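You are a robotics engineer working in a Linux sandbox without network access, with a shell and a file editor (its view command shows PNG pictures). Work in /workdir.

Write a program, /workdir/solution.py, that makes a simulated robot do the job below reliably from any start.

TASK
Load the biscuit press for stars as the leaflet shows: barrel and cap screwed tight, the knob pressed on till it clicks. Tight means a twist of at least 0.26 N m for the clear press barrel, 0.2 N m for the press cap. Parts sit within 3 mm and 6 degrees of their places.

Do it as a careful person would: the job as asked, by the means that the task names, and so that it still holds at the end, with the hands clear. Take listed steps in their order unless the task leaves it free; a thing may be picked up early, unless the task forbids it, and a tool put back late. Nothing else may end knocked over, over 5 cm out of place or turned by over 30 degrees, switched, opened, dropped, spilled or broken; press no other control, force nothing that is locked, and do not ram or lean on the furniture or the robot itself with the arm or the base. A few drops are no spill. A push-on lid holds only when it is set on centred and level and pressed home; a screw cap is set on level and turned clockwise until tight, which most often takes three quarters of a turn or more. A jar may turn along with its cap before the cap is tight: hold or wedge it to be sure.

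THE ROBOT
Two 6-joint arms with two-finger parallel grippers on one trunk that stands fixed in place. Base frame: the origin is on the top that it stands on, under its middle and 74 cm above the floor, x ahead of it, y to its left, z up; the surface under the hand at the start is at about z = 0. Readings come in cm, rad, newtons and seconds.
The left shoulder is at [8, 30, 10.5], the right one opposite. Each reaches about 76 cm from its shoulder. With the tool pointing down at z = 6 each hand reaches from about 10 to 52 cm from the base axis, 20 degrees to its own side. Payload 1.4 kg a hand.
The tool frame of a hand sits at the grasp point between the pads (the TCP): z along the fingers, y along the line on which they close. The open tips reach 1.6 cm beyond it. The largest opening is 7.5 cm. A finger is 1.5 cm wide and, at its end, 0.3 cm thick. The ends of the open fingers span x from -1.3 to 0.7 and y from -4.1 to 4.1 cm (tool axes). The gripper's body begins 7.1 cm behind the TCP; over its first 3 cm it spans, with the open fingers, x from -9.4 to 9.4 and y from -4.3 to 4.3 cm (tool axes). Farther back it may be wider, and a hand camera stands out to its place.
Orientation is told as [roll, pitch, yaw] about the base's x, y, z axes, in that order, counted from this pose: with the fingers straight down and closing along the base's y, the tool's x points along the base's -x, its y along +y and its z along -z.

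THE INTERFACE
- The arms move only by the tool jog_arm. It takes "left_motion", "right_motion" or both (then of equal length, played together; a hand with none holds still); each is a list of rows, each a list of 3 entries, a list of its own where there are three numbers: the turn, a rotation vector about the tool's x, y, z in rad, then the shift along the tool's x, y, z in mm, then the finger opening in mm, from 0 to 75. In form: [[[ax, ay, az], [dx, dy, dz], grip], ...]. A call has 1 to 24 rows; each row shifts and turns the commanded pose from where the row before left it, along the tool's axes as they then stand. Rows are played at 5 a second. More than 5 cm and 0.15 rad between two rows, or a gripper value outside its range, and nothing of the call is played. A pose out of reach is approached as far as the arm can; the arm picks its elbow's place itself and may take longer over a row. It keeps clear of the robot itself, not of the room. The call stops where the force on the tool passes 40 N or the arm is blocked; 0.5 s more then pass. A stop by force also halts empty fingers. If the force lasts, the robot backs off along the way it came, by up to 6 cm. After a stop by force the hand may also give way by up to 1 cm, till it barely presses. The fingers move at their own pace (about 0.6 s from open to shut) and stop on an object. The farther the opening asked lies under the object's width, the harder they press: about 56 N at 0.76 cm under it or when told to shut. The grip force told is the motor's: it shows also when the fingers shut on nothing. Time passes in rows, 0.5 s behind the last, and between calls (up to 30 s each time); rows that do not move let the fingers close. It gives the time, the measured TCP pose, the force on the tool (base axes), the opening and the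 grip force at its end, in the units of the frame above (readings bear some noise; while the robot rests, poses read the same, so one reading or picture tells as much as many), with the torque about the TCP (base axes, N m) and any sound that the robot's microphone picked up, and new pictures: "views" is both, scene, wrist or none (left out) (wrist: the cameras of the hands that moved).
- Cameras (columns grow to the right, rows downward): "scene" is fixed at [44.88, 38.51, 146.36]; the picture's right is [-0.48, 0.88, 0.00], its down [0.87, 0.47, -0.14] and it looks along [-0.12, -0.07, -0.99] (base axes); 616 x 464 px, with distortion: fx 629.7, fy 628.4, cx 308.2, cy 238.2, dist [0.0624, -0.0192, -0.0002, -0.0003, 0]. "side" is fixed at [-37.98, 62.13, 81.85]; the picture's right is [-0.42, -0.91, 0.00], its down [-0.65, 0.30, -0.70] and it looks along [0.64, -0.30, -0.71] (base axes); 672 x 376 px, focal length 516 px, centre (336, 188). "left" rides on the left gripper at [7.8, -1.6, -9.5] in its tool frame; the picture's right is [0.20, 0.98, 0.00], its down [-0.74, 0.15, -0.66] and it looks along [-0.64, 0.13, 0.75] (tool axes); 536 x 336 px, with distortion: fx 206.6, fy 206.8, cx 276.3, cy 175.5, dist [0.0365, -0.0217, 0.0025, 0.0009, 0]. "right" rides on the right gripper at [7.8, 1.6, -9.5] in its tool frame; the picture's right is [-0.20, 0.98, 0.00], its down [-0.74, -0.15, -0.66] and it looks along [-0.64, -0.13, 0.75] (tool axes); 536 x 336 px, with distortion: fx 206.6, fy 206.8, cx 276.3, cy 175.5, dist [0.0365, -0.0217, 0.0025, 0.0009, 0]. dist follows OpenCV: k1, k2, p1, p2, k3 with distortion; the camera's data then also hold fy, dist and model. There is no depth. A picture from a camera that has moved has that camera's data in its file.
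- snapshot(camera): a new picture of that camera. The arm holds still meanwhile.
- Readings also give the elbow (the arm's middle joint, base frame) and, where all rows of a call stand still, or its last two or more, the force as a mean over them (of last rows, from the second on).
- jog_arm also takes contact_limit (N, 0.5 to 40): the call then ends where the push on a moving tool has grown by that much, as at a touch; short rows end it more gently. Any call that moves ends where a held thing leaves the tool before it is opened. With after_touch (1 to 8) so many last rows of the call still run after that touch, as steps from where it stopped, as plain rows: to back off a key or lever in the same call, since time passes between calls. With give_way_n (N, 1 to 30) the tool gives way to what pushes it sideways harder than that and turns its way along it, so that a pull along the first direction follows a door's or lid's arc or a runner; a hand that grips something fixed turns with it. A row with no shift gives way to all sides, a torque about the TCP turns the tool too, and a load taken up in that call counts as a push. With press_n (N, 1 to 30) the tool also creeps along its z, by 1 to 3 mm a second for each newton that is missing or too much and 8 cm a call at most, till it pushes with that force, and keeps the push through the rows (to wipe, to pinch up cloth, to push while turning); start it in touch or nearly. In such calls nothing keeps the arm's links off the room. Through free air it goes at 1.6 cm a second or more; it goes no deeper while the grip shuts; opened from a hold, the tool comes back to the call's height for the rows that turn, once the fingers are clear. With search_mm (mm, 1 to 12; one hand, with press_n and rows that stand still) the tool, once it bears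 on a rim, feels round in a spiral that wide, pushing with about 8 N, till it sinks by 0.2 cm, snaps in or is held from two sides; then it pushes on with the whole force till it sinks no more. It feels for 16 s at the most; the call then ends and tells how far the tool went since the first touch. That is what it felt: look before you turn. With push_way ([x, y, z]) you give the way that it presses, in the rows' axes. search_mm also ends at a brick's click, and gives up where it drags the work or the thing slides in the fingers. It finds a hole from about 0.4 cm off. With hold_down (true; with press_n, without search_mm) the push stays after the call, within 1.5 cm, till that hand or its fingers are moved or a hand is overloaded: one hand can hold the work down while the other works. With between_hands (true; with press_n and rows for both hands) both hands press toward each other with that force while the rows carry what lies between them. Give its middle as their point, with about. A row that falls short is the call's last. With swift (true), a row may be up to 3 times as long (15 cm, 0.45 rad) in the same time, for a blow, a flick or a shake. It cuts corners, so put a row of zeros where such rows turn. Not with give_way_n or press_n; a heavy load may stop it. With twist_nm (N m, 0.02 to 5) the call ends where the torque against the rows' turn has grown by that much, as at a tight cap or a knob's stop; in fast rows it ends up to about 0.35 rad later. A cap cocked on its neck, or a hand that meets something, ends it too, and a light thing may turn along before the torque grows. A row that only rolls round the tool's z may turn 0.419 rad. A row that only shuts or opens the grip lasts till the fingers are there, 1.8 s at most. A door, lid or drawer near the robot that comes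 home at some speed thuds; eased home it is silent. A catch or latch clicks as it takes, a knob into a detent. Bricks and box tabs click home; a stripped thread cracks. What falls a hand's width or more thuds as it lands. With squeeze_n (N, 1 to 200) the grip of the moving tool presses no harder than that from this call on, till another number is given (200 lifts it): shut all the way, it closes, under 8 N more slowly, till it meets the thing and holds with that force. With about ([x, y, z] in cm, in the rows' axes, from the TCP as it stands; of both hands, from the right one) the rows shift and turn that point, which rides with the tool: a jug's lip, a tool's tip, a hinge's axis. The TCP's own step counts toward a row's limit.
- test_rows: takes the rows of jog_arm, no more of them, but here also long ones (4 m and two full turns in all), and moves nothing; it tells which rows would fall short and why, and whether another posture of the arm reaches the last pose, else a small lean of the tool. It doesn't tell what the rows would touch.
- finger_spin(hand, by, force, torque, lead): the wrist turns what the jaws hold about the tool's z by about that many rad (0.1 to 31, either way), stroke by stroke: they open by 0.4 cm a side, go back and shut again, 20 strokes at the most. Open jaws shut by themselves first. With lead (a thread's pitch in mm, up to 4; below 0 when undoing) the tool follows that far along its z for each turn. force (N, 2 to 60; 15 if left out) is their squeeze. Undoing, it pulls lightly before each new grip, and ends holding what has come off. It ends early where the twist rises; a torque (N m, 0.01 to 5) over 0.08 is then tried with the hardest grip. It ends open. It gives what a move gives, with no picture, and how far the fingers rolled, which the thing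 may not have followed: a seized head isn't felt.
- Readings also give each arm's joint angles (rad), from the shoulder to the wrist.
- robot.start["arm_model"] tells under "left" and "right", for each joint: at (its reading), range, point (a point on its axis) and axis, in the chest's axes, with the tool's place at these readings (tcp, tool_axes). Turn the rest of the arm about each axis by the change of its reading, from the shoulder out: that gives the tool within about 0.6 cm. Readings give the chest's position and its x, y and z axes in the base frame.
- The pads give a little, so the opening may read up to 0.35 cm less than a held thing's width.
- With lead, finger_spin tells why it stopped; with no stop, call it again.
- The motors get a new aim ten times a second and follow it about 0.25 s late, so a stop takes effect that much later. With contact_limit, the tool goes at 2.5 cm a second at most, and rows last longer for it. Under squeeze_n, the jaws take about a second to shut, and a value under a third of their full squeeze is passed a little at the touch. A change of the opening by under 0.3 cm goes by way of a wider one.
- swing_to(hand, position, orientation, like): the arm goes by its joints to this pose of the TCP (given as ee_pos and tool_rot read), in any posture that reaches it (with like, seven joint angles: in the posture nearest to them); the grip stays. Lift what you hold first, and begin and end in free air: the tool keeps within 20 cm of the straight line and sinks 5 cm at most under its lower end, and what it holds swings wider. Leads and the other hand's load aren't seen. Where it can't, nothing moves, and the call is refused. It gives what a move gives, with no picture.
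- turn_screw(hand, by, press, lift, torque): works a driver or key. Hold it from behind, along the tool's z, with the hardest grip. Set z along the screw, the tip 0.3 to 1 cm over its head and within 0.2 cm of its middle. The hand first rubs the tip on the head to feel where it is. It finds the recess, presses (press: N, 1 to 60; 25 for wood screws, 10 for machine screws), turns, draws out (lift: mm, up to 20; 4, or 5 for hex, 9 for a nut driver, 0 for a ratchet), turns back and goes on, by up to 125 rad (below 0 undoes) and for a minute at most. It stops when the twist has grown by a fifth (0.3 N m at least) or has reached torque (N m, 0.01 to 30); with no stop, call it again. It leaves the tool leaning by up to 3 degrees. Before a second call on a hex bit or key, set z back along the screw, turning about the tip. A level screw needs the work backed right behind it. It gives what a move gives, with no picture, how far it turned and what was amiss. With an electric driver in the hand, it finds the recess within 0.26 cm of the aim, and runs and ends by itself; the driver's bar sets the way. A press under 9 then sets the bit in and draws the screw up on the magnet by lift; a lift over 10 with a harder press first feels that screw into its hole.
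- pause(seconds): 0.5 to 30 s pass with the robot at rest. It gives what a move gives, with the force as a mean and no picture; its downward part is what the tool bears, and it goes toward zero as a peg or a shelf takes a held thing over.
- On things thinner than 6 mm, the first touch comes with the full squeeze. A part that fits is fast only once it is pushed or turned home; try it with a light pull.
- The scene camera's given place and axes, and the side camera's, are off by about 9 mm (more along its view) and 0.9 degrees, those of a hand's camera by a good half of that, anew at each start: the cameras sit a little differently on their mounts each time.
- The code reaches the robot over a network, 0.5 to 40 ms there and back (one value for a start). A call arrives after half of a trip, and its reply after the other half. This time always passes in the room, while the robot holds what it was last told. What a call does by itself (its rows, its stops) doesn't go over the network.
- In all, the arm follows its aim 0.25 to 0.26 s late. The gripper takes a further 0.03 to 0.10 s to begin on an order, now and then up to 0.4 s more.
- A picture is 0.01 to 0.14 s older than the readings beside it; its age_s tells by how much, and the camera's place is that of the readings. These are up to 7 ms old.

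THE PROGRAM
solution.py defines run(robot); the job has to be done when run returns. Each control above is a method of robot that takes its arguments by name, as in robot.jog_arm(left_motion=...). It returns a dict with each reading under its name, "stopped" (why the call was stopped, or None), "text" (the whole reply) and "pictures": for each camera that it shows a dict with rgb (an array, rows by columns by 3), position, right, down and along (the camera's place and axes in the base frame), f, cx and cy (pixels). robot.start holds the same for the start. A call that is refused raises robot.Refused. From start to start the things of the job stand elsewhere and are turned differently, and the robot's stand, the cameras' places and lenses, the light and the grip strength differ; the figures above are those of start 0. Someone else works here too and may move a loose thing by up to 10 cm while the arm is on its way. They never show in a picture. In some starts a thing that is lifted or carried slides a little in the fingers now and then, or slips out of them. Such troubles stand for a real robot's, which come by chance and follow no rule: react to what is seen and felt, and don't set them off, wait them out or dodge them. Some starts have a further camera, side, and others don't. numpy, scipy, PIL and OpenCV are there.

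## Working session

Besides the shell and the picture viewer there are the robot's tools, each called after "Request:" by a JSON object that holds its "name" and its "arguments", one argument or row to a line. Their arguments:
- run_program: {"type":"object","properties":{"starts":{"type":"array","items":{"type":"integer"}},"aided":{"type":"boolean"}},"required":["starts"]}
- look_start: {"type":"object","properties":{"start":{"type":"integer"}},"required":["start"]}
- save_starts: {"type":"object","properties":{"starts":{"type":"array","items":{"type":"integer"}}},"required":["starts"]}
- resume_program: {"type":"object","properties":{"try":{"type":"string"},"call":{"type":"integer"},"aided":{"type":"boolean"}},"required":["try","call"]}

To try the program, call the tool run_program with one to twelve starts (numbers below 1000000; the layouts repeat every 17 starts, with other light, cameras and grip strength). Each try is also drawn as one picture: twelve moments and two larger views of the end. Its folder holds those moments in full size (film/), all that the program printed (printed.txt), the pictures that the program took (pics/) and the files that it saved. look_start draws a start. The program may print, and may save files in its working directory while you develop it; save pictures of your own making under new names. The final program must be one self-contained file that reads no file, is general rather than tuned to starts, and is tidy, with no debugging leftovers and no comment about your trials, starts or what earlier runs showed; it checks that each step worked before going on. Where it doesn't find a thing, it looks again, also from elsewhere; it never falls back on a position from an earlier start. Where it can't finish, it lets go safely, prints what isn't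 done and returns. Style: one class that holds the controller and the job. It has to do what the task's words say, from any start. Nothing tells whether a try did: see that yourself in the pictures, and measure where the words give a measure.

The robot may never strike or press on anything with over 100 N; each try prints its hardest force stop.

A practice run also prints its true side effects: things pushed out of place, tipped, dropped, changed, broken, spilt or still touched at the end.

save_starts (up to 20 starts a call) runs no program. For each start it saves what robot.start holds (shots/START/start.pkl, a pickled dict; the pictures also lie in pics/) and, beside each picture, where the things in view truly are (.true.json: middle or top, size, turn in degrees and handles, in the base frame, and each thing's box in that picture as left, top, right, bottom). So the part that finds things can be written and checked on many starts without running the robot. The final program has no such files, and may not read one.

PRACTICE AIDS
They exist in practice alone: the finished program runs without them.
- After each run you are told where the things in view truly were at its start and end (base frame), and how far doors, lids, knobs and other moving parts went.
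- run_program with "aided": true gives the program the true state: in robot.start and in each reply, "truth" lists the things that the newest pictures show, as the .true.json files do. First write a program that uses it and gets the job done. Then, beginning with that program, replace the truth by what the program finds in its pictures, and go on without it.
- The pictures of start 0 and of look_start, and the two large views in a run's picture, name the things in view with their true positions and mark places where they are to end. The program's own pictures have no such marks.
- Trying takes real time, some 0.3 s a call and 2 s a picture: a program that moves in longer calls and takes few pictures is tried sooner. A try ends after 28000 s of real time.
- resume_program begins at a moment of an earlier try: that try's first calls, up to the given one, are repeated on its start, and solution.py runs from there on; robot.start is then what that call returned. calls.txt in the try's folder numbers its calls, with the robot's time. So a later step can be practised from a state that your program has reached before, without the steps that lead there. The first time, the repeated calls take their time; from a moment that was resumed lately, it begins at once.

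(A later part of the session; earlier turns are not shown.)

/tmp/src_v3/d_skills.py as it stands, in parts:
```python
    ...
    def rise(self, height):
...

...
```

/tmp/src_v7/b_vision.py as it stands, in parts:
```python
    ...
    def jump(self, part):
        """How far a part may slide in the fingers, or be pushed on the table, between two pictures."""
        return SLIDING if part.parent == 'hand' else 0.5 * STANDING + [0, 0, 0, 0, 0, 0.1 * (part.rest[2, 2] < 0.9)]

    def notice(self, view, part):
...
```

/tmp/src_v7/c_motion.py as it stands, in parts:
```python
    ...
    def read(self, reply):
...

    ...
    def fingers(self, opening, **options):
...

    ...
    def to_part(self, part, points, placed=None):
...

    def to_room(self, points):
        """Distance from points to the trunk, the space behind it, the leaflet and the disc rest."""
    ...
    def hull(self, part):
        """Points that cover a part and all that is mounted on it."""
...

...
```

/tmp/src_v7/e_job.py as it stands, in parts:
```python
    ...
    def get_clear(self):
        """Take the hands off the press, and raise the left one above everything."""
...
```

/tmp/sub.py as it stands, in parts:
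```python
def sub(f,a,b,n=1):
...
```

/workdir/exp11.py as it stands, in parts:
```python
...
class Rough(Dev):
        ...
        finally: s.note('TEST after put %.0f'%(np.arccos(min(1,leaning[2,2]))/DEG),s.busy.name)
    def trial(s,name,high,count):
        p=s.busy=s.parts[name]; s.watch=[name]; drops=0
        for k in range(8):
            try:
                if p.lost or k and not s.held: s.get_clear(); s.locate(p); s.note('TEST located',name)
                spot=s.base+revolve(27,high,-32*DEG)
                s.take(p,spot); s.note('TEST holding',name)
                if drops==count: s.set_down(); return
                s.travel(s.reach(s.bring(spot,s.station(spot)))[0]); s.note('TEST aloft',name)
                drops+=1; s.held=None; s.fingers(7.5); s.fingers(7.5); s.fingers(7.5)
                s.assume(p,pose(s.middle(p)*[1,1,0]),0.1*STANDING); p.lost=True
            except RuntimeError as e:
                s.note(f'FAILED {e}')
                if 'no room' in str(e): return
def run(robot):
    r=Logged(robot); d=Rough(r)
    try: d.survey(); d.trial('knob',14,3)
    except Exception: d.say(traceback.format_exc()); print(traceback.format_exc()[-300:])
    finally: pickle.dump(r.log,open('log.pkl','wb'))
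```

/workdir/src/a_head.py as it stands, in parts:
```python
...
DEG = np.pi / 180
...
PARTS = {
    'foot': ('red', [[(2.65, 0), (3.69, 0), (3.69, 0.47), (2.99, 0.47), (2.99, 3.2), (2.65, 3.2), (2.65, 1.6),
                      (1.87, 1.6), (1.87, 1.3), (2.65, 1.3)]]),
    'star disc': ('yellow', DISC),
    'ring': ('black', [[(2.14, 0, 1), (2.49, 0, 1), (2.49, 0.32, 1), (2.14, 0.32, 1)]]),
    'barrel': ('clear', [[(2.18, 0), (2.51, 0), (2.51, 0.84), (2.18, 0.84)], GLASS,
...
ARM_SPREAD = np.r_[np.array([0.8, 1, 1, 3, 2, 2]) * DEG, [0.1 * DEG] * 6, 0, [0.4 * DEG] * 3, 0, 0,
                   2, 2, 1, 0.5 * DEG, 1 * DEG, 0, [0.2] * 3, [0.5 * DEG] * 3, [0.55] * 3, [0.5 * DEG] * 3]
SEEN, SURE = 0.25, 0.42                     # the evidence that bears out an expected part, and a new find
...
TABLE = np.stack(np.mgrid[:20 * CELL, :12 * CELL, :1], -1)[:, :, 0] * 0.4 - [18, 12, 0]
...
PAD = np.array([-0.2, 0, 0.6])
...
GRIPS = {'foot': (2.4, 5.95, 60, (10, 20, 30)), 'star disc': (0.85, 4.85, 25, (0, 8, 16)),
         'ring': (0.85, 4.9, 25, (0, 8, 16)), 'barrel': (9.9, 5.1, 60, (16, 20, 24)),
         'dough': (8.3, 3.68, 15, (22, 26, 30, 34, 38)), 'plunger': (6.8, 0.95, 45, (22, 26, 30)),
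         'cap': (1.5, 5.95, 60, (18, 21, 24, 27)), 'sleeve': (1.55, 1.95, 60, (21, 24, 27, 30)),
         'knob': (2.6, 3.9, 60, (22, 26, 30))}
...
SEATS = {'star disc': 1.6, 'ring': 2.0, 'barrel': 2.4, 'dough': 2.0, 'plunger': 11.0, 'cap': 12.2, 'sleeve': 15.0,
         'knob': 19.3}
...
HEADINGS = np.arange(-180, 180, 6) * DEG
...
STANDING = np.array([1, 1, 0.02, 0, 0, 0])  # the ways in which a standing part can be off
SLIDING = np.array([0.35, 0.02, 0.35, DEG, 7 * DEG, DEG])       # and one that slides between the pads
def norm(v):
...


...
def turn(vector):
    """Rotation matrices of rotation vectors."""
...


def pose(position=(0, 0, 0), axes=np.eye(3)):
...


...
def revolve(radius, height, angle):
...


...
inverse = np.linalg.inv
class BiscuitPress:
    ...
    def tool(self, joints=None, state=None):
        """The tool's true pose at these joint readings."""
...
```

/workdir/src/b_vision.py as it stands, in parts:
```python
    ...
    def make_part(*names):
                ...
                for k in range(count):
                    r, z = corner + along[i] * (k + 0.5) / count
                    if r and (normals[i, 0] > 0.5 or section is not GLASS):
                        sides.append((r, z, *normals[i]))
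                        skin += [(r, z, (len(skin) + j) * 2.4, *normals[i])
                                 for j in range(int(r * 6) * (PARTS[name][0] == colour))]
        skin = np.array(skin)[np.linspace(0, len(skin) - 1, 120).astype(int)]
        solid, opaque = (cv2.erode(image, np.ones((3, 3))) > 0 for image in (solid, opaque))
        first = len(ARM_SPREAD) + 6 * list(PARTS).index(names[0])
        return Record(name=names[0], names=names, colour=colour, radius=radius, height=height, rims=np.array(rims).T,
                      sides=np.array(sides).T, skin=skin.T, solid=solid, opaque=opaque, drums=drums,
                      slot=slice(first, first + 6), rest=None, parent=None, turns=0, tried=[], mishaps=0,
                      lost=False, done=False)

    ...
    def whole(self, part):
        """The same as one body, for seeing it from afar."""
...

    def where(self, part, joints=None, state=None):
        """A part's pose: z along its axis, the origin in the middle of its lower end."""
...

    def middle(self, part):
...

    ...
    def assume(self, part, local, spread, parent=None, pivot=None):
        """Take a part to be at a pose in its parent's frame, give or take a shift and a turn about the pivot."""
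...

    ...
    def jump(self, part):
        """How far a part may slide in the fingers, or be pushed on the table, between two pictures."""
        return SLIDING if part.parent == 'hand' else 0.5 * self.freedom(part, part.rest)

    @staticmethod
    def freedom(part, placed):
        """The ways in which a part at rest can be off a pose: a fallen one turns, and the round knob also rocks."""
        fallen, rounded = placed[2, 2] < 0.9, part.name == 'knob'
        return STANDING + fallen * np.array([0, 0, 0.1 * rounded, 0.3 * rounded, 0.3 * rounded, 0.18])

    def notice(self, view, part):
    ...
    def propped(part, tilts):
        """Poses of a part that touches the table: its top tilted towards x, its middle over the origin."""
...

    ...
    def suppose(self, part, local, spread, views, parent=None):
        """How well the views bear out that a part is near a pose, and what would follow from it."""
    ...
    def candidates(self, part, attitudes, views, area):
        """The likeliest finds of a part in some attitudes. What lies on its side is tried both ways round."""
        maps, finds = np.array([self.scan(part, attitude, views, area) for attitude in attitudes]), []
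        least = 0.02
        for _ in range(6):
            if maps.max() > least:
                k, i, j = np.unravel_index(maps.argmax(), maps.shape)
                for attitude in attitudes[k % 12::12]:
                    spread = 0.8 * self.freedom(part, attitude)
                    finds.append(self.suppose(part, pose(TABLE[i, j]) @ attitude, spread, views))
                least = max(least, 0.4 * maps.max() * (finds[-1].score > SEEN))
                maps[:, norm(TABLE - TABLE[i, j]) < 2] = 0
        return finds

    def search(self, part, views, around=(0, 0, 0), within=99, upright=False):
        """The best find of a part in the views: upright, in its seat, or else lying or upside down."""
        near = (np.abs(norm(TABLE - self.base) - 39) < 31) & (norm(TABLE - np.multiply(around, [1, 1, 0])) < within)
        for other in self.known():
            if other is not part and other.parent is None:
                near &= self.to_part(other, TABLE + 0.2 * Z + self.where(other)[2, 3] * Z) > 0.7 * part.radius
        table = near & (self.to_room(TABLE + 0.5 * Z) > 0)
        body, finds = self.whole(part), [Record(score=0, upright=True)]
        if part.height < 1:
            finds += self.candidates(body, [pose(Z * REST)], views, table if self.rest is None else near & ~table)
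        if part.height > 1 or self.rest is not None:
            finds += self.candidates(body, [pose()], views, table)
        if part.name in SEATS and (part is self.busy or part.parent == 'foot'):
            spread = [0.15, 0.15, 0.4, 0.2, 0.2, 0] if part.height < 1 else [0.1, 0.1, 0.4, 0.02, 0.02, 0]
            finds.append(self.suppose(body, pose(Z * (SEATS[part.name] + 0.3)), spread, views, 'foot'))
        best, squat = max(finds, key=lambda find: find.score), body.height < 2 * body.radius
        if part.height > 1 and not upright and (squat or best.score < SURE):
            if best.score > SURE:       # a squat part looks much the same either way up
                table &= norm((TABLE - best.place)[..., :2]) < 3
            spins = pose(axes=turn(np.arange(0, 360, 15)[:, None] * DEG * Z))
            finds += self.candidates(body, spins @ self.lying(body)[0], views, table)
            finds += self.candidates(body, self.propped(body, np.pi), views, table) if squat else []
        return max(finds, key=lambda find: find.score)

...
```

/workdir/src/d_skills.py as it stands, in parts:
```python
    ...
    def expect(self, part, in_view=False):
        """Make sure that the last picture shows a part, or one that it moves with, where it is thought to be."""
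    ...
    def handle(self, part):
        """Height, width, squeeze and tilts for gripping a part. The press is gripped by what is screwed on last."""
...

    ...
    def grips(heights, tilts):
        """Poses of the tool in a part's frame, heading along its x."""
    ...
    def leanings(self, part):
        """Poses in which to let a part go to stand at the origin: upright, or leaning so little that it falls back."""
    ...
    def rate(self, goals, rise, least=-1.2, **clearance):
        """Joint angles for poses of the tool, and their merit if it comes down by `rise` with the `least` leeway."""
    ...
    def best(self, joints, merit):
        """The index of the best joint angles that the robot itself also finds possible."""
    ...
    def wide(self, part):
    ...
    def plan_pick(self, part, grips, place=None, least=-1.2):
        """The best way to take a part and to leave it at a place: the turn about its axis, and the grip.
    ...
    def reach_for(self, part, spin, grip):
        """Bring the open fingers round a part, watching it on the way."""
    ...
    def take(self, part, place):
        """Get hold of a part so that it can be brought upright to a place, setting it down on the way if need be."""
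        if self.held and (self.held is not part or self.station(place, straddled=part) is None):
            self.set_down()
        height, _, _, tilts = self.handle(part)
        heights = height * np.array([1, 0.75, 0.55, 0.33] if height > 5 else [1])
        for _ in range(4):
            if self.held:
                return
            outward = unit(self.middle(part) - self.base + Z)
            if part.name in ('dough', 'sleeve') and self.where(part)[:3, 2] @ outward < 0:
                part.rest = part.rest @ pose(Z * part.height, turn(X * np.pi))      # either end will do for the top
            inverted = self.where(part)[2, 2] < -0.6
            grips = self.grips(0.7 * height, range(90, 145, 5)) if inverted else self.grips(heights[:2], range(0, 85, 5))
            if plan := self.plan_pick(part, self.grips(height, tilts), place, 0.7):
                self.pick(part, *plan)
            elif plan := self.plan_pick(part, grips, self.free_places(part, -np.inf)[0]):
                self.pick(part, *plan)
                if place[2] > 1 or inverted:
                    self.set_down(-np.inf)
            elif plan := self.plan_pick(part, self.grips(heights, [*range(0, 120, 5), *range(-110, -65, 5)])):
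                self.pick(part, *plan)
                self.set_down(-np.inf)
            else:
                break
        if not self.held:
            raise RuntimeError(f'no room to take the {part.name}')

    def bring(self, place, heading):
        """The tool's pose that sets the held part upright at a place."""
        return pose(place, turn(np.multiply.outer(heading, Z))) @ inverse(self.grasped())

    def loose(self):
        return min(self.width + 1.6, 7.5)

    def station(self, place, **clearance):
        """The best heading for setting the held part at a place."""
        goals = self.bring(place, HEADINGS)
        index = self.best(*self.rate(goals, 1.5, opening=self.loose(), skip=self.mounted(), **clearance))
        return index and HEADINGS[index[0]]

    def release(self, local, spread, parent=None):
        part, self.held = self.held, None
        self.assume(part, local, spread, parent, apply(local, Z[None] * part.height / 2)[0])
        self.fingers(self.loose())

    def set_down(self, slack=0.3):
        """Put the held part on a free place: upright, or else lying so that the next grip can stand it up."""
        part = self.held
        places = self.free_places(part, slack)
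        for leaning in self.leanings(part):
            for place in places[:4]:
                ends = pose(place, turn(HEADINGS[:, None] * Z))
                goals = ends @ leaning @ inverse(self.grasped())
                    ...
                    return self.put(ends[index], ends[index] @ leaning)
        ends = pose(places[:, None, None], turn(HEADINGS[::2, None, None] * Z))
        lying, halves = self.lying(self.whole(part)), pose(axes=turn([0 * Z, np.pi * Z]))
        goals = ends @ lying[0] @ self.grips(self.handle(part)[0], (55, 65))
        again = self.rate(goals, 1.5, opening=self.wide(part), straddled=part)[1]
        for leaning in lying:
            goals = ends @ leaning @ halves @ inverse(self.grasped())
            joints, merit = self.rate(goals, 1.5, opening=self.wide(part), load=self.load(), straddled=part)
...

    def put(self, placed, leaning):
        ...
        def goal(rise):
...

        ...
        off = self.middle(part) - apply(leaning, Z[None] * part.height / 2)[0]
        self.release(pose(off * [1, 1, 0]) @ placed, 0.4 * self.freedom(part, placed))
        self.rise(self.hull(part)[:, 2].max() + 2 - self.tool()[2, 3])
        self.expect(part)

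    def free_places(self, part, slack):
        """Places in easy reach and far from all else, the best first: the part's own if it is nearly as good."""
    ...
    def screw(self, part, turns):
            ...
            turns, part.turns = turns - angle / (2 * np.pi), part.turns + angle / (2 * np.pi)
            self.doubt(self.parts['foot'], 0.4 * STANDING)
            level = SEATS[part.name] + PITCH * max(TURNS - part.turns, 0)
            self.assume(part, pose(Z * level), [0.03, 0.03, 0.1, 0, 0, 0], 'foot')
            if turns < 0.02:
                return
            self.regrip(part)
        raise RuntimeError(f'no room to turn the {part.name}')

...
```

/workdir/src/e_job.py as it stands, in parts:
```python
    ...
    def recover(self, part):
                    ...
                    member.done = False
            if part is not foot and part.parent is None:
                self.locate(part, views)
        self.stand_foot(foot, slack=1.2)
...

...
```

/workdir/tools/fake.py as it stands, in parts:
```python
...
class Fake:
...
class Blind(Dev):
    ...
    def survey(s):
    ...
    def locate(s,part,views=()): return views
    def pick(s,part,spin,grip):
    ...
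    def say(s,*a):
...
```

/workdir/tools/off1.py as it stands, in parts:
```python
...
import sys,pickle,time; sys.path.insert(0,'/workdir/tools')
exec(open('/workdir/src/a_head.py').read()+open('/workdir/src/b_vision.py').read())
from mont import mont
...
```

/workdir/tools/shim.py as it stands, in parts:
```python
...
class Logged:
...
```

```bash
cd /workdir && for d in runs/044_*; do echo $d; grep -v 'find \(clover\|ribbon\|ring\|star\|foot\|cap\|dough\|barrel\|sleeve\|plunger\)' $d/dev.txt | grep 'TEST\|FAILED\|find\|NOT SEEN\|Error' | sed 's/F=\[[^]]*\] //' | cut -c1-170; done
```

```text
runs/044_start0
[16] find knob 0.64 [20.65 12.71  1.7 ] [20.7, 12.6, 1.7]
[27] TEST holding w=3.8 | knob [20.7 12.7 4.1] t0 d[-0.19 0.18 -0.01] t0.9 ev0.78
[29] TEST aloft w=3.8 | knob [28.9 15.6 15.5] t1 d[-0.02 0.06 0.02] t0.5 ev0.80
[38] find knob 0.59 [34.14  6.61  1.61] [34.1, 6.6, 1.7]
[42] find knob 0.58 [34.17  6.71  1.66] [34.1, 6.6, 1.7]
[42] TEST located w=7.5 | knob [34.1 6.6 1.7] t180 d[0.07 0.11 -0.04] t178.4
[42] FAILED no room to take the knob w=7.5 | knob [34.1 6.6 1.7] t180 d[0.07 0.11 -0.04] t178.4
runs/044_start2
[16] find knob 0.56 [26.02  7.68  1.7 ] [26.0, 8.0, 1.7]
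[27] TEST holding w=3.82 | knob [25.9 8.0 4.1] t1 d[0.05 -0.20 -0.01] t0.5 ev0.77
[29] TEST aloft w=3.82 | knob [28.7 16.1 15.5] t0 d[0.06 -0.11 0.06] t0.6 ev0.77
[38] find knob 0.00  [7.3, 0.6, 1.8]
[42] find knob 0.54 [7.28 0.4  1.77] [7.3, 0.6, 1.8]
[47] find knob 0.56 [7.28 0.3  1.71] [7.3, 0.6, 1.8]
[47] TEST located w=7.49 | knob [7.3 0.6 1.8] t71 d[-0.02 -0.30 -0.09] t69.8
[47] FAILED no room to take the knob w=7.49 | knob [7.3 0.6 1.8] t71 d[-0.02 -0.30 -0.09] t69.8
runs/044_start3
[16] find knob 0.71 [21.86 27.91  1.7 ] [21.6, 28.2, 1.7]
[24] TEST holding w=3.82 | knob [21.5 28.2 4.0] t0 d[0.17 -0.40 -0.04] t0.7 ev0.84
[26] TEST aloft w=3.82 | knob [28.6 16.1 15.7] t1 d[0.28 -0.29 0.01] t0.3 ev0.79
[35] find knob 0.54 [24.52 24.41  1.78] [24.3, 24.7, 1.8]
[39] find knob 0.61 [24.49 24.44  1.68] [24.3, 24.7, 1.8]
[39] TEST located w=7.46 | knob [24.3 24.7 1.8] t71 d[0.19 -0.26 -0.12] t70.3
[53] TEST after put 0 w=5.39 | knob [27.1 24.2 1.7] t0 d[0.11 -0.30 -0.00] t0.0 ev0.75
[61] TEST holding w=3.77 | knob [26.8 24.2 4.1] t0 d[0.21 -0.28 -0.07] t1.1 ev0.85
[63] TEST aloft w=3.77 | knob [28.7 15.9 15.6] t1 d[0.32 -0.26 0.00] t0.3 ev0.75
[72] find knob 0.66 [27.25 20.75  1.64] [27.1, 21.0, 1.7]
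[76] find knob 0.61 [27.29 20.7   1.64] [27.1, 21.0, 1.7]
[76] TEST located w=7.48 | knob [27.1 21.0 1.7] t180 d[0.19 -0.30 -0.06] t179.1
[90] TEST after put 100 w=5.42 | knob [25.8 5.6 2.0] t99 d[0.45 -0.19 -0.23] t77.3 ev0.43
[103] TEST after put 20 w=5.43 | knob [28.1 25.2 1.8] t71 d[0.18 -0.35 -0.10] t0.0 ev0.41
[114] TEST holding w=3.77 | knob [28.0 25.1 4.3] t70 d[0.09 -0.24 0.03] t2.0 ev0.39
[116] TEST aloft w=3.77 | knob [28.6 15.9 16.1] t72 d[0.17 -0.21 0.08] t0.1 ev0.36
[125] find knob 0.44 [11.36 19.64  1.76] [11.4, 20.1, 1.8]
[129] find knob 0.53 [11.47 19.56  1.8 ] [11.4, 20.1, 1.8]
[129] TEST located w=7.5 | knob [11.4 20.1 1.8] t71 d[0.07 -0.54 -0.00] t70.7
[129] FAILED no room to take the knob w=7.5 | knob [11.4 20.1 1.8] t71 d[0.07 -0.54 -0.00] t70.7
runs/044_start5
[16] find knob 0.71 [26.53 27.55  1.7 ] [26.3, 27.6, 1.7]
[26] TEST holding w=3.8 | knob [26.2 27.7 4.3] t0 d[0.14 -0.05 -0.03] t0.2 ev0.73
[28] TEST aloft w=3.8 | knob [28.7 15.8 15.4] t1 d[0.04 -0.01 0.03] t0.7 ev0.73
[37] find knob 0.00  [21.3, 26.2, 1.8]
[41] find knob 0.63 [21.36 26.21  1.75] [21.3, 26.2, 1.8]
[45] find knob 0.60 [21.39 26.17  1.73] [21.3, 26.2, 1.8]
[45] TEST located w=7.49 | knob [21.3 26.2 1.8] t71 d[0.09 -0.03 -0.07] t70.1
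[58] TEST holding w=3.78 | knob [22.3 25.7 2.7] t68 d[0.14 -0.04 -0.07] t68.4 ev0.82
[60] TEST aloft w=3.78 | knob [28.7 15.7 16.0] t0 d[0.08 -0.00 0.05] t0.0 ev0.79
[69] find knob 0.59 [22.28 20.86  1.63] [22.2, 20.9, 1.7]
[73] find knob 0.62 [22.31 20.89  1.64] [22.2, 20.9, 1.7]
[73] TEST located w=7.46 | knob [22.2 20.9 1.7] t180 d[0.11 -0.01 -0.06] t179.3
[91] TEST after put 100 w=5.43 | knob [31.3 10.9 2.0] t99 d[0.05 -0.14 -0.28] t78.2 ev0.42
[111] TEST after put 20 w=5.36 | knob [24.0 13.5 1.7] t0 d[0.10 -0.19 -0.00] t0.0 ev0.75
[119] TEST holding w=3.81 | knob [23.9 13.5 4.0] t0 d[0.20 -0.22 -0.01] t0.9 ev0.83
[121] TEST aloft w=3.81 | knob [28.6 15.9 15.8] t1 d[0.17 -0.20 0.00] t0.5 ev0.74
[130] find knob 0.80 [27.29 17.01  1.74] [27.1, 17.3, 1.8]
[134] find knob 0.76 [27.36 17.14  1.77] [27.1, 17.3, 1.8]
[134] TEST located w=7.5 | knob [27.1 17.3 1.8] t71 d[0.26 -0.16 -0.03] t71.1
[146] TEST after put 70 w=5.41 | knob [20.5 13.8 1.8] t71 d[0.24 -0.23 -0.04] t71.6 ev0.84
[162] TEST after put 0 w=5.39 | knob [24.4 13.5 1.7] t0 d[0.12 -0.24 -0.00] t0.0 ev0.82
[175] TEST holding w=3.81 | knob [24.3 13.6 4.2] t0 d[0.15 -0.15 -0.00] t0.8 ev0.78
[181] TEST after put 0 w=5.39 | knob [24.3 13.7 1.7] t0 d[0.16 -0.16 -0.00] t0.0 ev0.89
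```

```bash
cd /workdir && python3 - <<'E'
exec(open('/tmp/sub.py').read())
sub('b_vision.py','''0.5 * self.freedom(part, part.rest)

    @staticmethod
    def freedom(part, placed):
        """The ways in which a part at rest can be off a pose: a fallen one turns, and the round knob also rocks."""
        fallen, rounded = placed[2, 2] < 0.9, part.name == 'knob'
        return STANDING + fallen * np.array([0, 0, 0.1 * rounded, 0.3 * rounded, 0.3 * rounded, 0.18])
''','''0.5 * STANDING + [0, 0, 0, 0, 0, 0.1 * (part.rest[2, 2] < 0.9)]
''')
sub('b_vision.py','''                    spread = 0.8 * self.freedom(part, attitude)
''','''                    spread = [0.8, 0.8, 0.02, 0, 0, 0.12 * (abs(attitude[2, 2]) < 0.9)]
''')
sub('b_vision.py','''        best, squat = max(finds, key=lambda find: find.score), body.height < 2 * body.radius
        if part.height > 1 and not upright and (squat or best.score < SURE):
            if best.score > SURE:       # a squat part looks much the same either way up
                table &= norm((TABLE - best.place)[..., :2]) < 3
            spins = pose(axes=turn(np.arange(0, 360, 15)[:, None] * DEG * Z))
            finds += self.candidates(body, spins @ self.lying(body)[0], views, table)
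            finds += self.candidates(body, self.propped(body, np.pi), views, table) if squat else []
''','''        best = max(finds, key=lambda find: find.score)
        if part.height > 1 and not upright and (body.squat or best.score < SURE):
            if best.score > SURE:
                table &= norm((TABLE - best.place)[..., :2]) < 3
            spins = pose(axes=turn(np.arange(0, 360, 15)[:, None] * DEG * Z))
            sides = self.lying(body)[[0, -1] if part.name == 'knob' else [0]]      # the knob also rests on its rim
            finds += self.candidates(body, np.vstack(spins @ sides[:, None]), views, table)
            finds += self.candidates(body, self.propped(body, np.pi), views, table) if body.squat else []
''')
sub('b_vision.py','''        first = len(ARM_SPREAD) + 6 * list(PARTS).index(names[0])
''','''        first = len(ARM_SPREAD) + 6 * list(PARTS).index(names[0])
        squat = 1 < height < 2 * radius     # such a part may land any way up, and looks much the same in all
''')
sub('b_vision.py','''solid=solid, opaque=opaque, drums=drums,
''','''solid=solid, opaque=opaque, drums=drums, squat=squat,
''')
sub('d_skills.py','''        ends = pose(places[:, None, None], turn(HEADINGS[::2, None, None] * Z))
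        lying, halves = self.lying(self.whole(part)), pose(axes=turn([0 * Z, np.pi * Z]))
''','''        ends, body = pose(places[:, None, None], turn(HEADINGS[::2, None, None] * Z)), self.whole(part)
        lying, halves = self.lying(body), pose(axes=turn([0 * Z, np.pi * Z]))
''')
sub('d_skills.py','''        for leaning in lying:
''','''        for leaning in [*lying, *self.propped(body, np.pi)[:int(body.squat)]]:
''')
sub('d_skills.py','''0.4 * self.freedom(part, placed))
        self.rise(self.hull(part)[:, 2].max() + 2 - self.tool()[2, 3])
        self.expect(part)
''','''0.4 * STANDING)
        self.rise(self.hull(part)[:, 2].max() + 2 - self.tool()[2, 3])
        if leaning[2, 2] < 0.99 and self.whole(part).squat:
            self.locate(part, [self.view])
        else:
            self.expect(part)
''')
sub('d_skills.py','''self.grips(heights, [*range(0, 120, 5), *range(-110, -65, 5)])''','''self.grips(heights, [*range(0, 295, 5)])''')
E
grep -n "def take" -A32 src/d_skills.py
cat > /tmp/room.py <<'E'
import sys; a=sys.argv[1:]; sys.argv=['x']; __name__='m'
exec(open('/workdir/tools/fake.py').read())
os.chdir('/tmp')
n=int(a[0]); f=Fake(n); d=Blind(Logged(f)); d.survey(); rng=np.random.default_rng(n)
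name=os.environ.get('P','knob'); k=d.parts[name]; foot=d.parts['foot']
order=list(GRIPS)
for m in order[1:order.index(name)]: d.assume(d.parts[m],pose(Z*SEATS[m]),np.zeros(6),'foot')
d.assume(foot,pose(d.free_places(foot,-np.inf)[0]),STANDING)
home=d.middle(k)*[1,1,0]; res=[]
for t in range(14):
    p=home+(d.middle(foot)*[1,1,0]-home)*np.clip(rng.uniform(-.5,1.2),0,1); way=revolve(1,0,rng.uniform(0,7))
    for s in range(int(rng.choice([2,5,8,10,10,13,18,26])*5)):
        q=p+.2*way+Z*1.5
        if min(d.to_room(q[None])[0]+.3,d.to_part(foot,q[None])[0],norm(np.maximum(np.abs(q-d.base)-[3.6,10,9],0)))<k.radius: break
        p=p+.2*way
    if p[1]>43: res.append('off'); continue
    tilt=rng.choice([70.3,70.3,180]) if name=='knob' else 90 if name=='sleeve' else rng.choice([0,180])
    d.assume(k,pose(p,turn(Z*rng.uniform(0,7)))@d.propped(k,tilt*DEG)[0],STANDING)
    h=d.handle(k)[0]
    if d.plan_pick(k,d.grips(h,range(0,360,5))): res.append('ok'); continue
    spins=pose(d.middle(k)*[1,1,0],turn(HEADINGS[:,None,None]*Z)); g=spins@d.grips(d.middle(k)[2],range(-45,46,5))
    res.append(('ball' if d.best(*d.rate(g,1.5,opening=d.wide(k),straddled=k)) else 'none')+'(%.0f,%.0f,%d)'%(p[0],p[1],tilt))
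print(n,*res)
E
time ./par.sh /tmp/room.py 0 1 2 3 4 5 6 7 8 9 10 11 > /tmp/room.txt; tr ' ' '\n' < /tmp/room.txt | grep -o '^ok\|^off\|^ball\|^none' | sort | uniq -c; grep -o 'ball([^)]*)\|none([^)]*)' /tmp/room.txt | tr '\n' ' '
```

```text
226:    def take(self, part, place):
227-        """Get hold of a part so that it can be brought upright to a place, setting it down on the way if need be."""
228-        if self.held and (self.held is not part or self.station(place, straddled=part) is None):
229-            self.set_down()
230-        height, _, _, tilts = self.handle(part)
231-        heights = height * np.array([1, 0.75, 0.55, 0.33] if height > 5 else [1])
232-        for _ in range(4):
233-            if self.held:
234-                return
235-            outward = unit(self.middle(part) - self.base + Z)
236-            if part.name in ('dough', 'sleeve') and self.where(part)[:3, 2] @ outward < 0:
237-                part.rest = part.rest @ pose(Z * part.height, turn(X * np.pi))      # either end will do for the top
238-            inverted = self.where(part)[2, 2] < -0.6
239-            grips = self.grips(0.7 * height, range(90, 145, 5)) if inverted else self.grips(heights[:2], range(0, 85, 5))
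240-            if plan := self.plan_pick(part, self.grips(height, tilts), place, 0.7):
241-                self.pick(part, *plan)
242-            elif plan := self.plan_pick(part, grips, self.free_places(part, -np.inf)[0]):
243-                self.pick(part, *plan)
244-                if place[2] > 1 or inverted:
245-                    self.set_down(-np.inf)
246-            elif plan := self.plan_pick(part, self.grips(heights, [*range(0, 295, 5)])):
247-                self.pick(part, *plan)
248-                self.set_down(-np.inf)
249-            else:
250-                break
251-        if not self.held:
252-            raise RuntimeError(f'no room to take the {part.name}')
253-
254-    def bring(self, place, heading):
255-        """The tool's pose that sets the held part upright at a place."""
256-        return pose(place, turn(np.multiply.outer(heading, Z))) @ inverse(self.grasped())
257-
258-    def loose(self):
     28 ball
     51 none
      4 off
     85 ok
ball(24,31,70) none(30,30,70) none(31,31,180) none(31,31,70) ball(24,4,70) none(31,32,70) ball(32,26,180) ball(11,19,70) none(32,32,70) ball(-3,9,70) none(31,31,70) ball(37,2,70) ball(25,0,70) ball(27,1,70) none(32,32,70) none(32,32,180) none(32,32,70) none(12,29,70) none(25,16,70) none(26,12,70) ball(47,23,70) none(26,13,180) none(26,13,70) none(25,15,70) ball(26,18,70) none(25,13,180) none(12,23,70) none(25,15,70) none(25,15,70) none(32,32,180) none(12,28,180) none(32,31,180) ball(31,3,180) none(32,32,70) ball(13,18,70) none(32,32,70) none(32,32,180) none(32,32,180) ball(15,32,70) none(23,11,180) ball(27,12,70) ball(46,16,70) none(23,11,180) none(25,11,70) none(27,12,70) none(26,12,70) ball(29,27,180) none(31,30,70) ball(14,21,70) none(32,32,70) ball(28,28,70) ball(1,9,70) ball(27,31,180) ball(15,25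,70) none(30,19,70) none(12,32,70) ball(12,38,70) ball(28,23,70) ball(28,23,70) ball(28,24,70) none(12,34,70) none(31,22,70) ball(27,20,180) ball(6,4,70) none(32,23,180) none(32,23,70) ball(22,7,70) none(32,23,70) none(8,-0,70) none(12,32,70) none(31,20,70) none(31,20,70) none(31,20,70) none(31,20,180) none(26,13,180) none(26,14,70) none(26,15,70) none(13,29,70) none(26,13,180) 
real	2m16.339s
user	4m20.729s
sys	0m9.157s
```

```bash
cd /workdir && python3 - <<'E'
exec(open('/tmp/sub.py').read())
sub('b_vision.py',"squat = 1 < height < 2 * radius     #","squat = 1 < height < 2.5 * radius   #")
sub('d_skills.py','''        for _ in range(4):
            if self.held:
                return
''','''        for _ in range(6):
            if self.held:
                return
''')
sub('d_skills.py','''            grips = self.grips(0.7 * height, range(90, 145, 5)) if inverted else self.grips(heights[:2], range(0, 85, 5))
''','''            grips = self.grips(*(0.7 * height, range(120, 145, 5)) if inverted else (heights[:2], range(0, 85, 5)))
''')
sub('d_skills.py','''self.grips(heights, [*range(0, 295, 5)])):
                self.pick(part, *plan)
                self.set_down(-np.inf)
            else:
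                break
        if not self.held:
            raise RuntimeError(f'no room to take the {part.name}')
''','''self.grips(heights, [*range(0, 120, 5), *range(-110, -65, 5)])):
                self.pick(part, *plan)
                self.set_down(-np.inf)
            elif not self.draw_out(part):
                break
        if not self.held:
            raise RuntimeError(f'no room to take the {part.name}')

    def draw_out(self, part):
        """Move a squat part out of a corner as it lies, gripping it like a ball. Returns whether there was room."""
        under, placed = pose(self.middle(part) * [1, 1, 0]), self.where(part)
        spins = inverse(placed) @ under @ pose(axes=turn(HEADINGS[:, None] * Z))
        grips = self.grips(self.middle(part)[2], range(-45, 46, 5))
        index = self.best(*self.rate(placed @ spins[:, None] @ grips, 1.5, opening=self.wide(part), straddled=part))
        if not index or not self.whole(part).squat:
            return False
        self.reach_for(part, spins[index[0]], grips[index[1]])
        self.fingers(0, squeeze_n=15)
        if self.width < 0.8 * part.radius:
            raise RuntimeError(f'the fingers did not get hold of the {part.name}')
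        self.assume(part, inverse(self.tool()) @ self.where(part), 0.1 * SLIDING, 'hand', PAD)
        self.held, part.width = part, self.width
        self.set_down(-np.inf, [inverse(under) @ placed])
        return True
''')
sub('d_skills.py','''    def set_down(self, slack=0.3):
        """Put the held part on a free place: upright, or else lying so that the next grip can stand it up."""
        part = self.held
        places = self.free_places(part, slack)
        for leaning in self.leanings(part):
''','''    def set_down(self, slack=0.3, attitudes=None):
        """Put the held part on a free place: upright or as asked, or else lying so that the next grip stands it up."""
        part = self.held
        places = self.free_places(part, slack)
        for leaning in attitudes or self.leanings(part):
''')
sub('d_skills.py','''        ends, body = pose(places[:, None, None], turn(HEADINGS[::2, None, None] * Z)), self.whole(part)
        lying, halves = self.lying(body), pose(axes=turn([0 * Z, np.pi * Z]))
''','''        ends = pose(places[:, None, None], turn(HEADINGS[::2, None, None] * Z))
        lying, halves = self.lying(self.whole(part)), pose(axes=turn([0 * Z, np.pi * Z]))
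''')
sub('d_skills.py','''        for leaning in [*lying, *self.propped(body, np.pi)[:int(body.squat)]]:
''','''        for leaning in lying:
''')
sub('e_job.py','''            if part is not foot and part.parent is None:
''','''            if self.held and self.held.squat and part.mishaps > 1:      # it may be the wrong way up in the fingers
                self.set_down()
                views = [self.view]
            if part is not foot and part.parent is None:
''')
s=open('exp11.py').read()
s=s.replace("    def trial(","""    def suppose(s,part,local,*a):
        f=super().suppose(part,local,*a); s.hyp=getattr(s,'hyp',[])+['%d:%.2f'%(np.arccos(np.clip(local[2,2],-1,1))/DEG+.5,f.score)]; return f
    def search(s,part,*a,**k):
        s.hyp=[]; f=super().search(part,*a,**k)
        if not k: s.say('TEST hyp',part.name,'true',s.robot.truth.get(part.name,{}).get('tilt'),*[h for h in s.hyp if float(h.split(':')[1])>.25])
        return f
    def draw_out(s,part): s.say('TEST draw out'); return super().draw_out(part)
    def trial(""")
s=s.replace("""                drops+=1;""","""                drops+=1;""").replace("if drops==count: s.set_down(); return","if drops==count: s.set_down(); s.get_clear(); s.locate(p); return")
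s=s.replace("d.trial('knob',14,3)","d.trial('knob',14,2); d.trial('cap',12,1); d.trial('sleeve',14,1)")
open('exp11.py','w').write(s)
E
for v in knob,180 knob,100 ; do echo $v; INV=$v ./par.sh tools/fake.py 0 1 | grep 'q3\|Stopped\|Error' | sed 's/.*q3/q3/' | cut -c1-200; done; ./build.sh exp11.py
```

```text
knob,180
q3 0.53 fo10 put0 st0 ri0 ba16 put0 do55 put0 do22 pl22 ca21 put0 sl24 kn140@1.8 put100 kn45 put0 kn26 
q3 0.85 fo10 put0 st0 ri0 ba90@3.3 put90 ba65 put0 ba16 put0 do26 pl22 ca24 put0 sl24 kn140@1.8 put100 kn55 put11 kn26 
knob,100
AttributeError: 'NoneType' object has no attribute 'f_code'
q3 0.85 fo10 put0 st0 ri0 ba90@3.3 put90 ba65 put0 ba16 put0 do26 pl22 ca24 put0 sl24 kn95 put70 kn45 put0 kn26 
```

Request:
{"name": "run_program", "arguments": {
  "starts": [0,2,3,5,7,9],
  "aided": true
}}

```text
start 0: the program ran to its end; ended at 1007 s after 538 calls; force stops 0; side effects: none; picture: runs/045_start0/film.png
truly, at the start (base frame, cm): press foot middle [26.4, 36.1, 1.6], turned 14.0 degrees; star disc middle [47.5, 19.7, 2.0], turned 177.0 degrees; sealing ring middle [48.4, 34.5, 2.0], turned 177.0 degrees; roll of chilled dough middle [34.8, 15.5, 4.5], turned -32.0 degrees; plunger middle [27.8, 16.4, 5.0], turned 177.0 degrees; brass stop sleeve middle [10.4, 14.2, 1.1], turned -22.0 degrees; clear press barrel middle [-5.9, 12.7, 2.5], turned 130.0 degrees; press cap middle [37.8, 39.5, 1.4], turned 106.0 degrees; palm knob middle [20.7, 12.6, 1.7], turned 85.0 degrees; clover disc middle [47.9, 27.1, 2.0], turned 177.0 degrees; disc rest middle [47.7, 23.4, 0.9], turned 87.0 degrees; ribbon disc middle [47.1, 12.3, 2.0], turned 177.0 degrees; dough dish middle [58.0, 15.5, 0.5], turned -180.0 degrees; leaflet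 middle [27.4, -7.1, 13.3], turned 177.0 degrees
truly, at the end (base frame, cm): press foot middle [26.4, 36.1, 1.6], turned 14.0 degrees; star disc middle [47.5, 19.7, 2.0], turned 177.0 degrees; sealing ring middle [48.4, 34.5, 2.0], turned 177.0 degrees; roll of chilled dough middle [34.8, 15.5, 4.5], turned -32.0 degrees; plunger middle [27.6, 16.6, 5.0], turned 178.0 degrees; brass stop sleeve middle [26.1, 24.1, 1.1], turned -31.0 degrees; clear press barrel middle [-5.9, 12.7, 2.5], turned 130.0 degrees; press cap middle [21.7, 10.5, 1.4], turned -67.0 degrees; palm knob middle [32.7, 27.0, 1.7], turned -109.0 degrees; ribbon disc middle [47.1, 12.3, 2.0], turned 177.0 degrees; disc rest middle [47.7, 23.4, 0.9], turned 87.0 degrees; leaflet middle [27.2, -9.0, 13.3], turned 174.0 degrees; clover disc middle [47.9, 27.1, 2.0], turned 177.0 degrees; dough dish middle [58.0, 15.5, 0.5], turned -180.0 degrees

start 2: the program ran to its end; ended at 1176 s after 484 calls; force stops 0; side effects: none; picture: runs/045_start2/film.png
truly, at the start (base frame, cm): press foot middle [34.9, 27.2, 1.6], turned 87.0 degrees; star disc middle [50.5, 20.2, 2.0], turned 177.0 degrees; sealing ring middle [51.2, 35.0, 2.0], turned 177.0 degrees; roll of chilled dough middle [67.6, 6.9, 4.5], turned 87.0 degrees; plunger middle [16.2, 17.6, 5.0], turned 37.0 degrees; brass stop sleeve middle [26.8, 31.3, 1.1], turned 95.0 degrees; clear press barrel middle [31.7, 16.3, 5.5], turned -22.0 degrees; press cap middle [20.6, 38.2, 1.4], turned 57.0 degrees; palm knob middle [26.0, 8.0, 1.7], turned -10.0 degrees; clover disc middle [50.8, 27.6, 2.0], turned 177.0 degrees; disc rest middle [50.7, 23.9, 0.9], turned 87.0 degrees; leaflet middle [33.2, -10.0,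 13.3], turned -170.0 degrees; ribbon disc middle [50.2, 12.8, 2.0], turned 177.0 degrees; dough dish middle [63.0, 15.5, 0.5], turned -180.0 degrees
truly, at the end (base frame, cm): press foot middle [34.9, 27.2, 1.6], turned 87.0 degrees; star disc middle [50.5, 20.2, 2.0], turned 177.0 degrees; sealing ring middle [51.2, 35.0, 2.0], turned 177.0 degrees; roll of chilled dough middle [67.6, 6.9, 4.5], turned 87.0 degrees; plunger middle [15.7, 18.0, 5.0], turned 37.0 degrees; brass stop sleeve middle [26.8, 31.3, 1.1], turned 95.0 degrees; clear press barrel middle [31.7, 16.3, 5.5], turned -22.0 degrees; press cap middle [20.6, 38.2, 1.4], turned 57.0 degrees; palm knob middle [23.0, 8.4, 1.8], turned 126.0 degrees; leaflet middle [33.4, -10.7, 13.3], turned -169.0 degrees; clover disc middle [50.8, 27.6, 2.0], turned 177.0 degrees; disc rest middle [50.7, 23.9, 0.9], turned 87.0 degrees; ribbon disc middle [50.2, 12.8, 2.0], turned 177.0 degrees
e 1817, in trial
    if drops==count: s.set_down(); s.get_clear(); s.locate(p); return
                                                  ~~~~~~~~^^^
  File "solution.py", line 1033, in locate
    raise LookupError(f'the {part.name} is nowhere to be seen')
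LookupError: the knob is nowhere to be seen

start 3: the program ran to its end; ended at 868 s after 454 calls; force stops 0; side effects: none; picture: runs/045_start3/film.png
truly, at the start (base frame, cm): press foot middle [30.0, 12.9, 1.6], turned -160.0 degrees; star disc middle [50.6, 18.0, 2.0], turned 175.0 degrees; sealing ring middle [51.9, 32.7, 2.0], turned 175.0 degrees; roll of chilled dough middle [60.0, 32.7, 4.5], turned 75.0 degrees; plunger middle [18.0, 36.5, 5.0], turned 176.0 degrees; brass stop sleeve middle [15.1, 22.8, 1.1], turned -166.0 degrees; clear press barrel middle [35.5, 30.4, 5.5], turned -6.0 degrees; press cap middle [7.6, 16.1, 1.4], turned 8.0 degrees; palm knob middle [21.6, 28.2, 1.7], turned -177.0 degrees; clover disc middle [51.2, 25.4, 2.0], turned 175.0 degrees; disc rest middle [50.9, 21.7, 0.9], turned 85.0 degrees; leaflet middle [44.6, -9.7, 13.3], turned -170.0 degrees; ribbon disc middle [49.9, 10.6, 2.0], turned 175.0 degrees; dough dish middle [63.0, 15.5, 0.5], turned -180.0 degrees
truly, at the end (base frame, cm): press foot middle [30.0, 13.3, 1.6], turned -162.0 degrees; star disc middle [50.6, 18.0, 2.0], turned 175.0 degrees; sealing ring middle [51.9, 32.7, 2.0], turned 175.0 degrees; roll of chilled dough middle [60.0, 32.7, 4.5], turned 75.0 degrees; plunger middle [17.9, 36.5, 5.0], turned 176.0 degrees; brass stop sleeve middle [36.1, 21.0, 1.1], turned 25.0 degrees; clear press barrel middle [35.5, 30.4, 5.5], turned -6.0 degrees; press cap middle [19.6, 9.9, 1.4], turned -103.0 degrees; palm knob middle [26.5, 25.7, 1.7], turned 19.0 degrees; clover disc middle [51.2, 25.4, 2.0], turned 175.0 degrees; disc rest middle [50.9, 21.7, 0.9], turned 85.0 degrees; ribbon disc middle [49.9, 10.6,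 2.0], turned 175.0 degrees; leaflet middle [44.6, -9.7, 13.3], turned -170.0 degrees; dough dish middle [63.0, 15.5, 0.5], turned -180.0 degrees

start 5: the program ran to its end; ended at 464 s after 265 calls; force stops 0; side effects: none; picture: runs/045_start5/film.png
truly, at the start (base frame, cm): press foot middle [29.1, 37.6, 1.6], turned -19.0 degrees; star disc middle [46.4, 20.7, 2.0], turned 179.0 degrees; sealing ring middle [46.5, 35.5, 2.0], turned 179.0 degrees; roll of chilled dough middle [36.1, 19.5, 4.5], turned -67.0 degrees; plunger middle [18.9, 38.1, 5.0], turned 103.0 degrees; brass stop sleeve middle [18.8, 2.3, 1.1], turned 173.0 degrees; clear press barrel middle [33.2, 27.1, 5.5], turned 100.0 degrees; press cap middle [6.1, 12.2, 1.4], turned 85.0 degrees; palm knob middle [26.3, 27.6, 1.7], turned -11.0 degrees; clover disc middle [46.4, 28.1, 2.0], turned 179.0 degrees; disc rest middle [46.4, 24.4, 0.9], turned 89.0 degrees; ribbon disc middle [46.3, 13.3, 2.0], turned 179.0 degrees; leaflet middle [45.1, -7.1, 13.3], turned -175.0 degrees; dough dish middle [63.0, 15.5, 0.5], turned -180.0 degrees
truly, at the end (base frame, cm): press foot middle [29.1, 37.6, 1.6], turned -19.0 degrees; star disc middle [46.4, 20.7, 2.0], turned 179.0 degrees; sealing ring middle [46.5, 35.5, 2.0], turned 179.0 degrees; roll of chilled dough middle [36.1, 19.5, 4.5], turned -67.0 degrees; plunger middle [18.9, 38.1, 5.0], turned 103.0 degrees; brass stop sleeve middle [29.9, 13.2, 1.0], turned -158.0 degrees; clear press barrel middle [33.2, 27.1, 5.5], turned 100.0 degrees; press cap middle [32.2, 8.8, 1.4], turned 170.0 degrees; palm knob middle [23.0, 12.5, 1.7], turned 96.0 degrees; leaflet middle [45.1, -7.1, 13.3], turned -175.0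 degrees; ribbon disc middle [46.3, 13.3, 2.0], turned 179.0 degrees; disc rest middle [46.4, 24.4, 0.9], turned 89.0 degrees; clover disc middle [46.4, 28.1, 2.0], turned 179.0 degrees; dough dish middle [63.0, 15.5, 0.5], turned -180.0 degrees

start 7: the program ran to its end; ended at 423 s after 238 calls; force stops 0; side effects: none; picture: runs/045_start7/film.png
truly, at the start (base frame, cm): press foot middle [60.4, 31.2, 1.6], turned -154.0 degrees; star disc middle [47.2, 17.9, 2.0], turned 179.0 degrees; sealing ring middle [47.6, 32.7, 2.0], turned 179.0 degrees; roll of chilled dough middle [58.9, 1.6, 4.5], turned -88.0 degrees; plunger middle [32.4, 20.4, 5.0], turned -56.0 degrees; brass stop sleeve middle [31.4, 26.6, 1.1], turned -21.0 degrees; clear press barrel middle [26.2, 3.1, 5.5], turned -21.0 degrees; press cap middle [23.4, 30.7, 1.4], turned 152.0 degrees; palm knob middle [24.2, 21.1, 1.7], turned -82.0 degrees; clover disc middle [47.4, 25.3, 2.0], turned 179.0 degrees; leaflet middle [39.0, -16.0, 13.3], turned 169.0 degrees; disc rest middle [47.3, 21.6, 0.9], turned 89.0 degrees; ribbon disc middle [47.0, 10.5, 2.0], turned 179.0 degrees; dough dish middle [58.0, 10.5, 0.5], turned -180.0 degrees
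truly, at the end (base frame, cm): press foot middle [60.4, 31.2, 1.6], turned -154.0 degrees; star disc middle [47.2, 17.9, 2.0], turned 179.0 degrees; sealing ring middle [47.6, 32.7, 2.0], turned 179.0 degrees; roll of chilled dough middle [58.9, 1.6, 4.5], turned -88.0 degrees; plunger middle [32.5, 20.4, 5.0], turned -56.0 degrees; brass stop sleeve middle [26.8, 31.8, 1.1], turned -63.0 degrees; clear press barrel middle [26.2, 3.1, 5.5], turned -21.0 degrees; press cap middle [22.2, 10.6, 1.4], turned 69.0 degrees; palm knob middle [35.3, 31.8, 1.7], turned -76.0 degrees; leaflet middle [39.0, -16.0, 13.3], turned 169.0 degrees; clover disc middle [47.4, 25.3, 2.0], turned 179.0 degrees; disc rest middle [47.3, 21.6, 0.9], turned 89.0 degrees; ribbon disc middle [47.0, 10.5, 2.0], turned 179.0 degrees

start 9: the program ran to its end; ended at 652 s after 374 calls; force stops 0; side effects: none; picture: runs/045_start9/film.png
truly, at the start (base frame, cm): press foot middle [27.3, 24.8, 1.6], turned -68.0 degrees; star disc middle [52.8, 18.3, 2.0], turned 180.0 degrees; sealing ring middle [52.8, 33.1, 2.0], turned 180.0 degrees; roll of chilled dough middle [42.9, 20.1, 4.5], turned 152.0 degrees; plunger middle [32.6, 11.1, 5.0], turned -121.0 degrees; brass stop sleeve middle [41.0, 11.2, 1.1], turned -69.0 degrees; clear press barrel middle [16.4, 23.6, 5.5], turned -30.0 degrees; press cap middle [32.0, 37.5, 1.4], turned 70.0 degrees; palm knob middle [3.8, 10.9, 1.7], turned -104.0 degrees; clover disc middle [52.8, 25.7, 2.0], turned 180.0 degrees; disc rest middle [52.8, 22.0, 0.9], turned 90.0 degrees; leaflet middle [42.8, -7.3, 13.3], turned 173.0 degrees; ribbon disc middle [52.8, 10.9, 2.0], turned 180.0 degrees; dough dish middle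 [63.0, 15.5, 0.5], turned 180.0 degrees
truly, at the end (base frame, cm): press foot middle [27.3, 24.8, 1.6], turned -68.0 degrees; star disc middle [52.8, 18.3, 2.0], turned 180.0 degrees; sealing ring middle [52.8, 33.1, 2.0], turned 180.0 degrees; roll of chilled dough middle [42.9, 20.1, 4.5], turned 152.0 degrees; plunger middle [32.6, 11.1, 5.0], turned -121.0 degrees; brass stop sleeve middle [26.2, 34.3, 1.1], turned 161.0 degrees; clear press barrel middle [16.4, 23.6, 5.5], turned -30.0 degrees; press cap middle [35.5, 32.3, 1.4], turned 88.0 degrees; palm knob middle [19.6, 13.0, 1.7], turned 177.0 degrees; clover disc middle [52.8, 25.7, 2.0], turned 180.0 degrees; disc rest middle [52.8, 22.0, 0.9], turned 90.0 degrees; leaflet middle [42.8, -7.3, 13.3], turned 173.0 degrees; ribbon disc middle [52.8, 10.9, 2.0], turned 180.0 degrees; dough dish middle [63.0, 15.5, 0.5], turned 180.0 degrees
```

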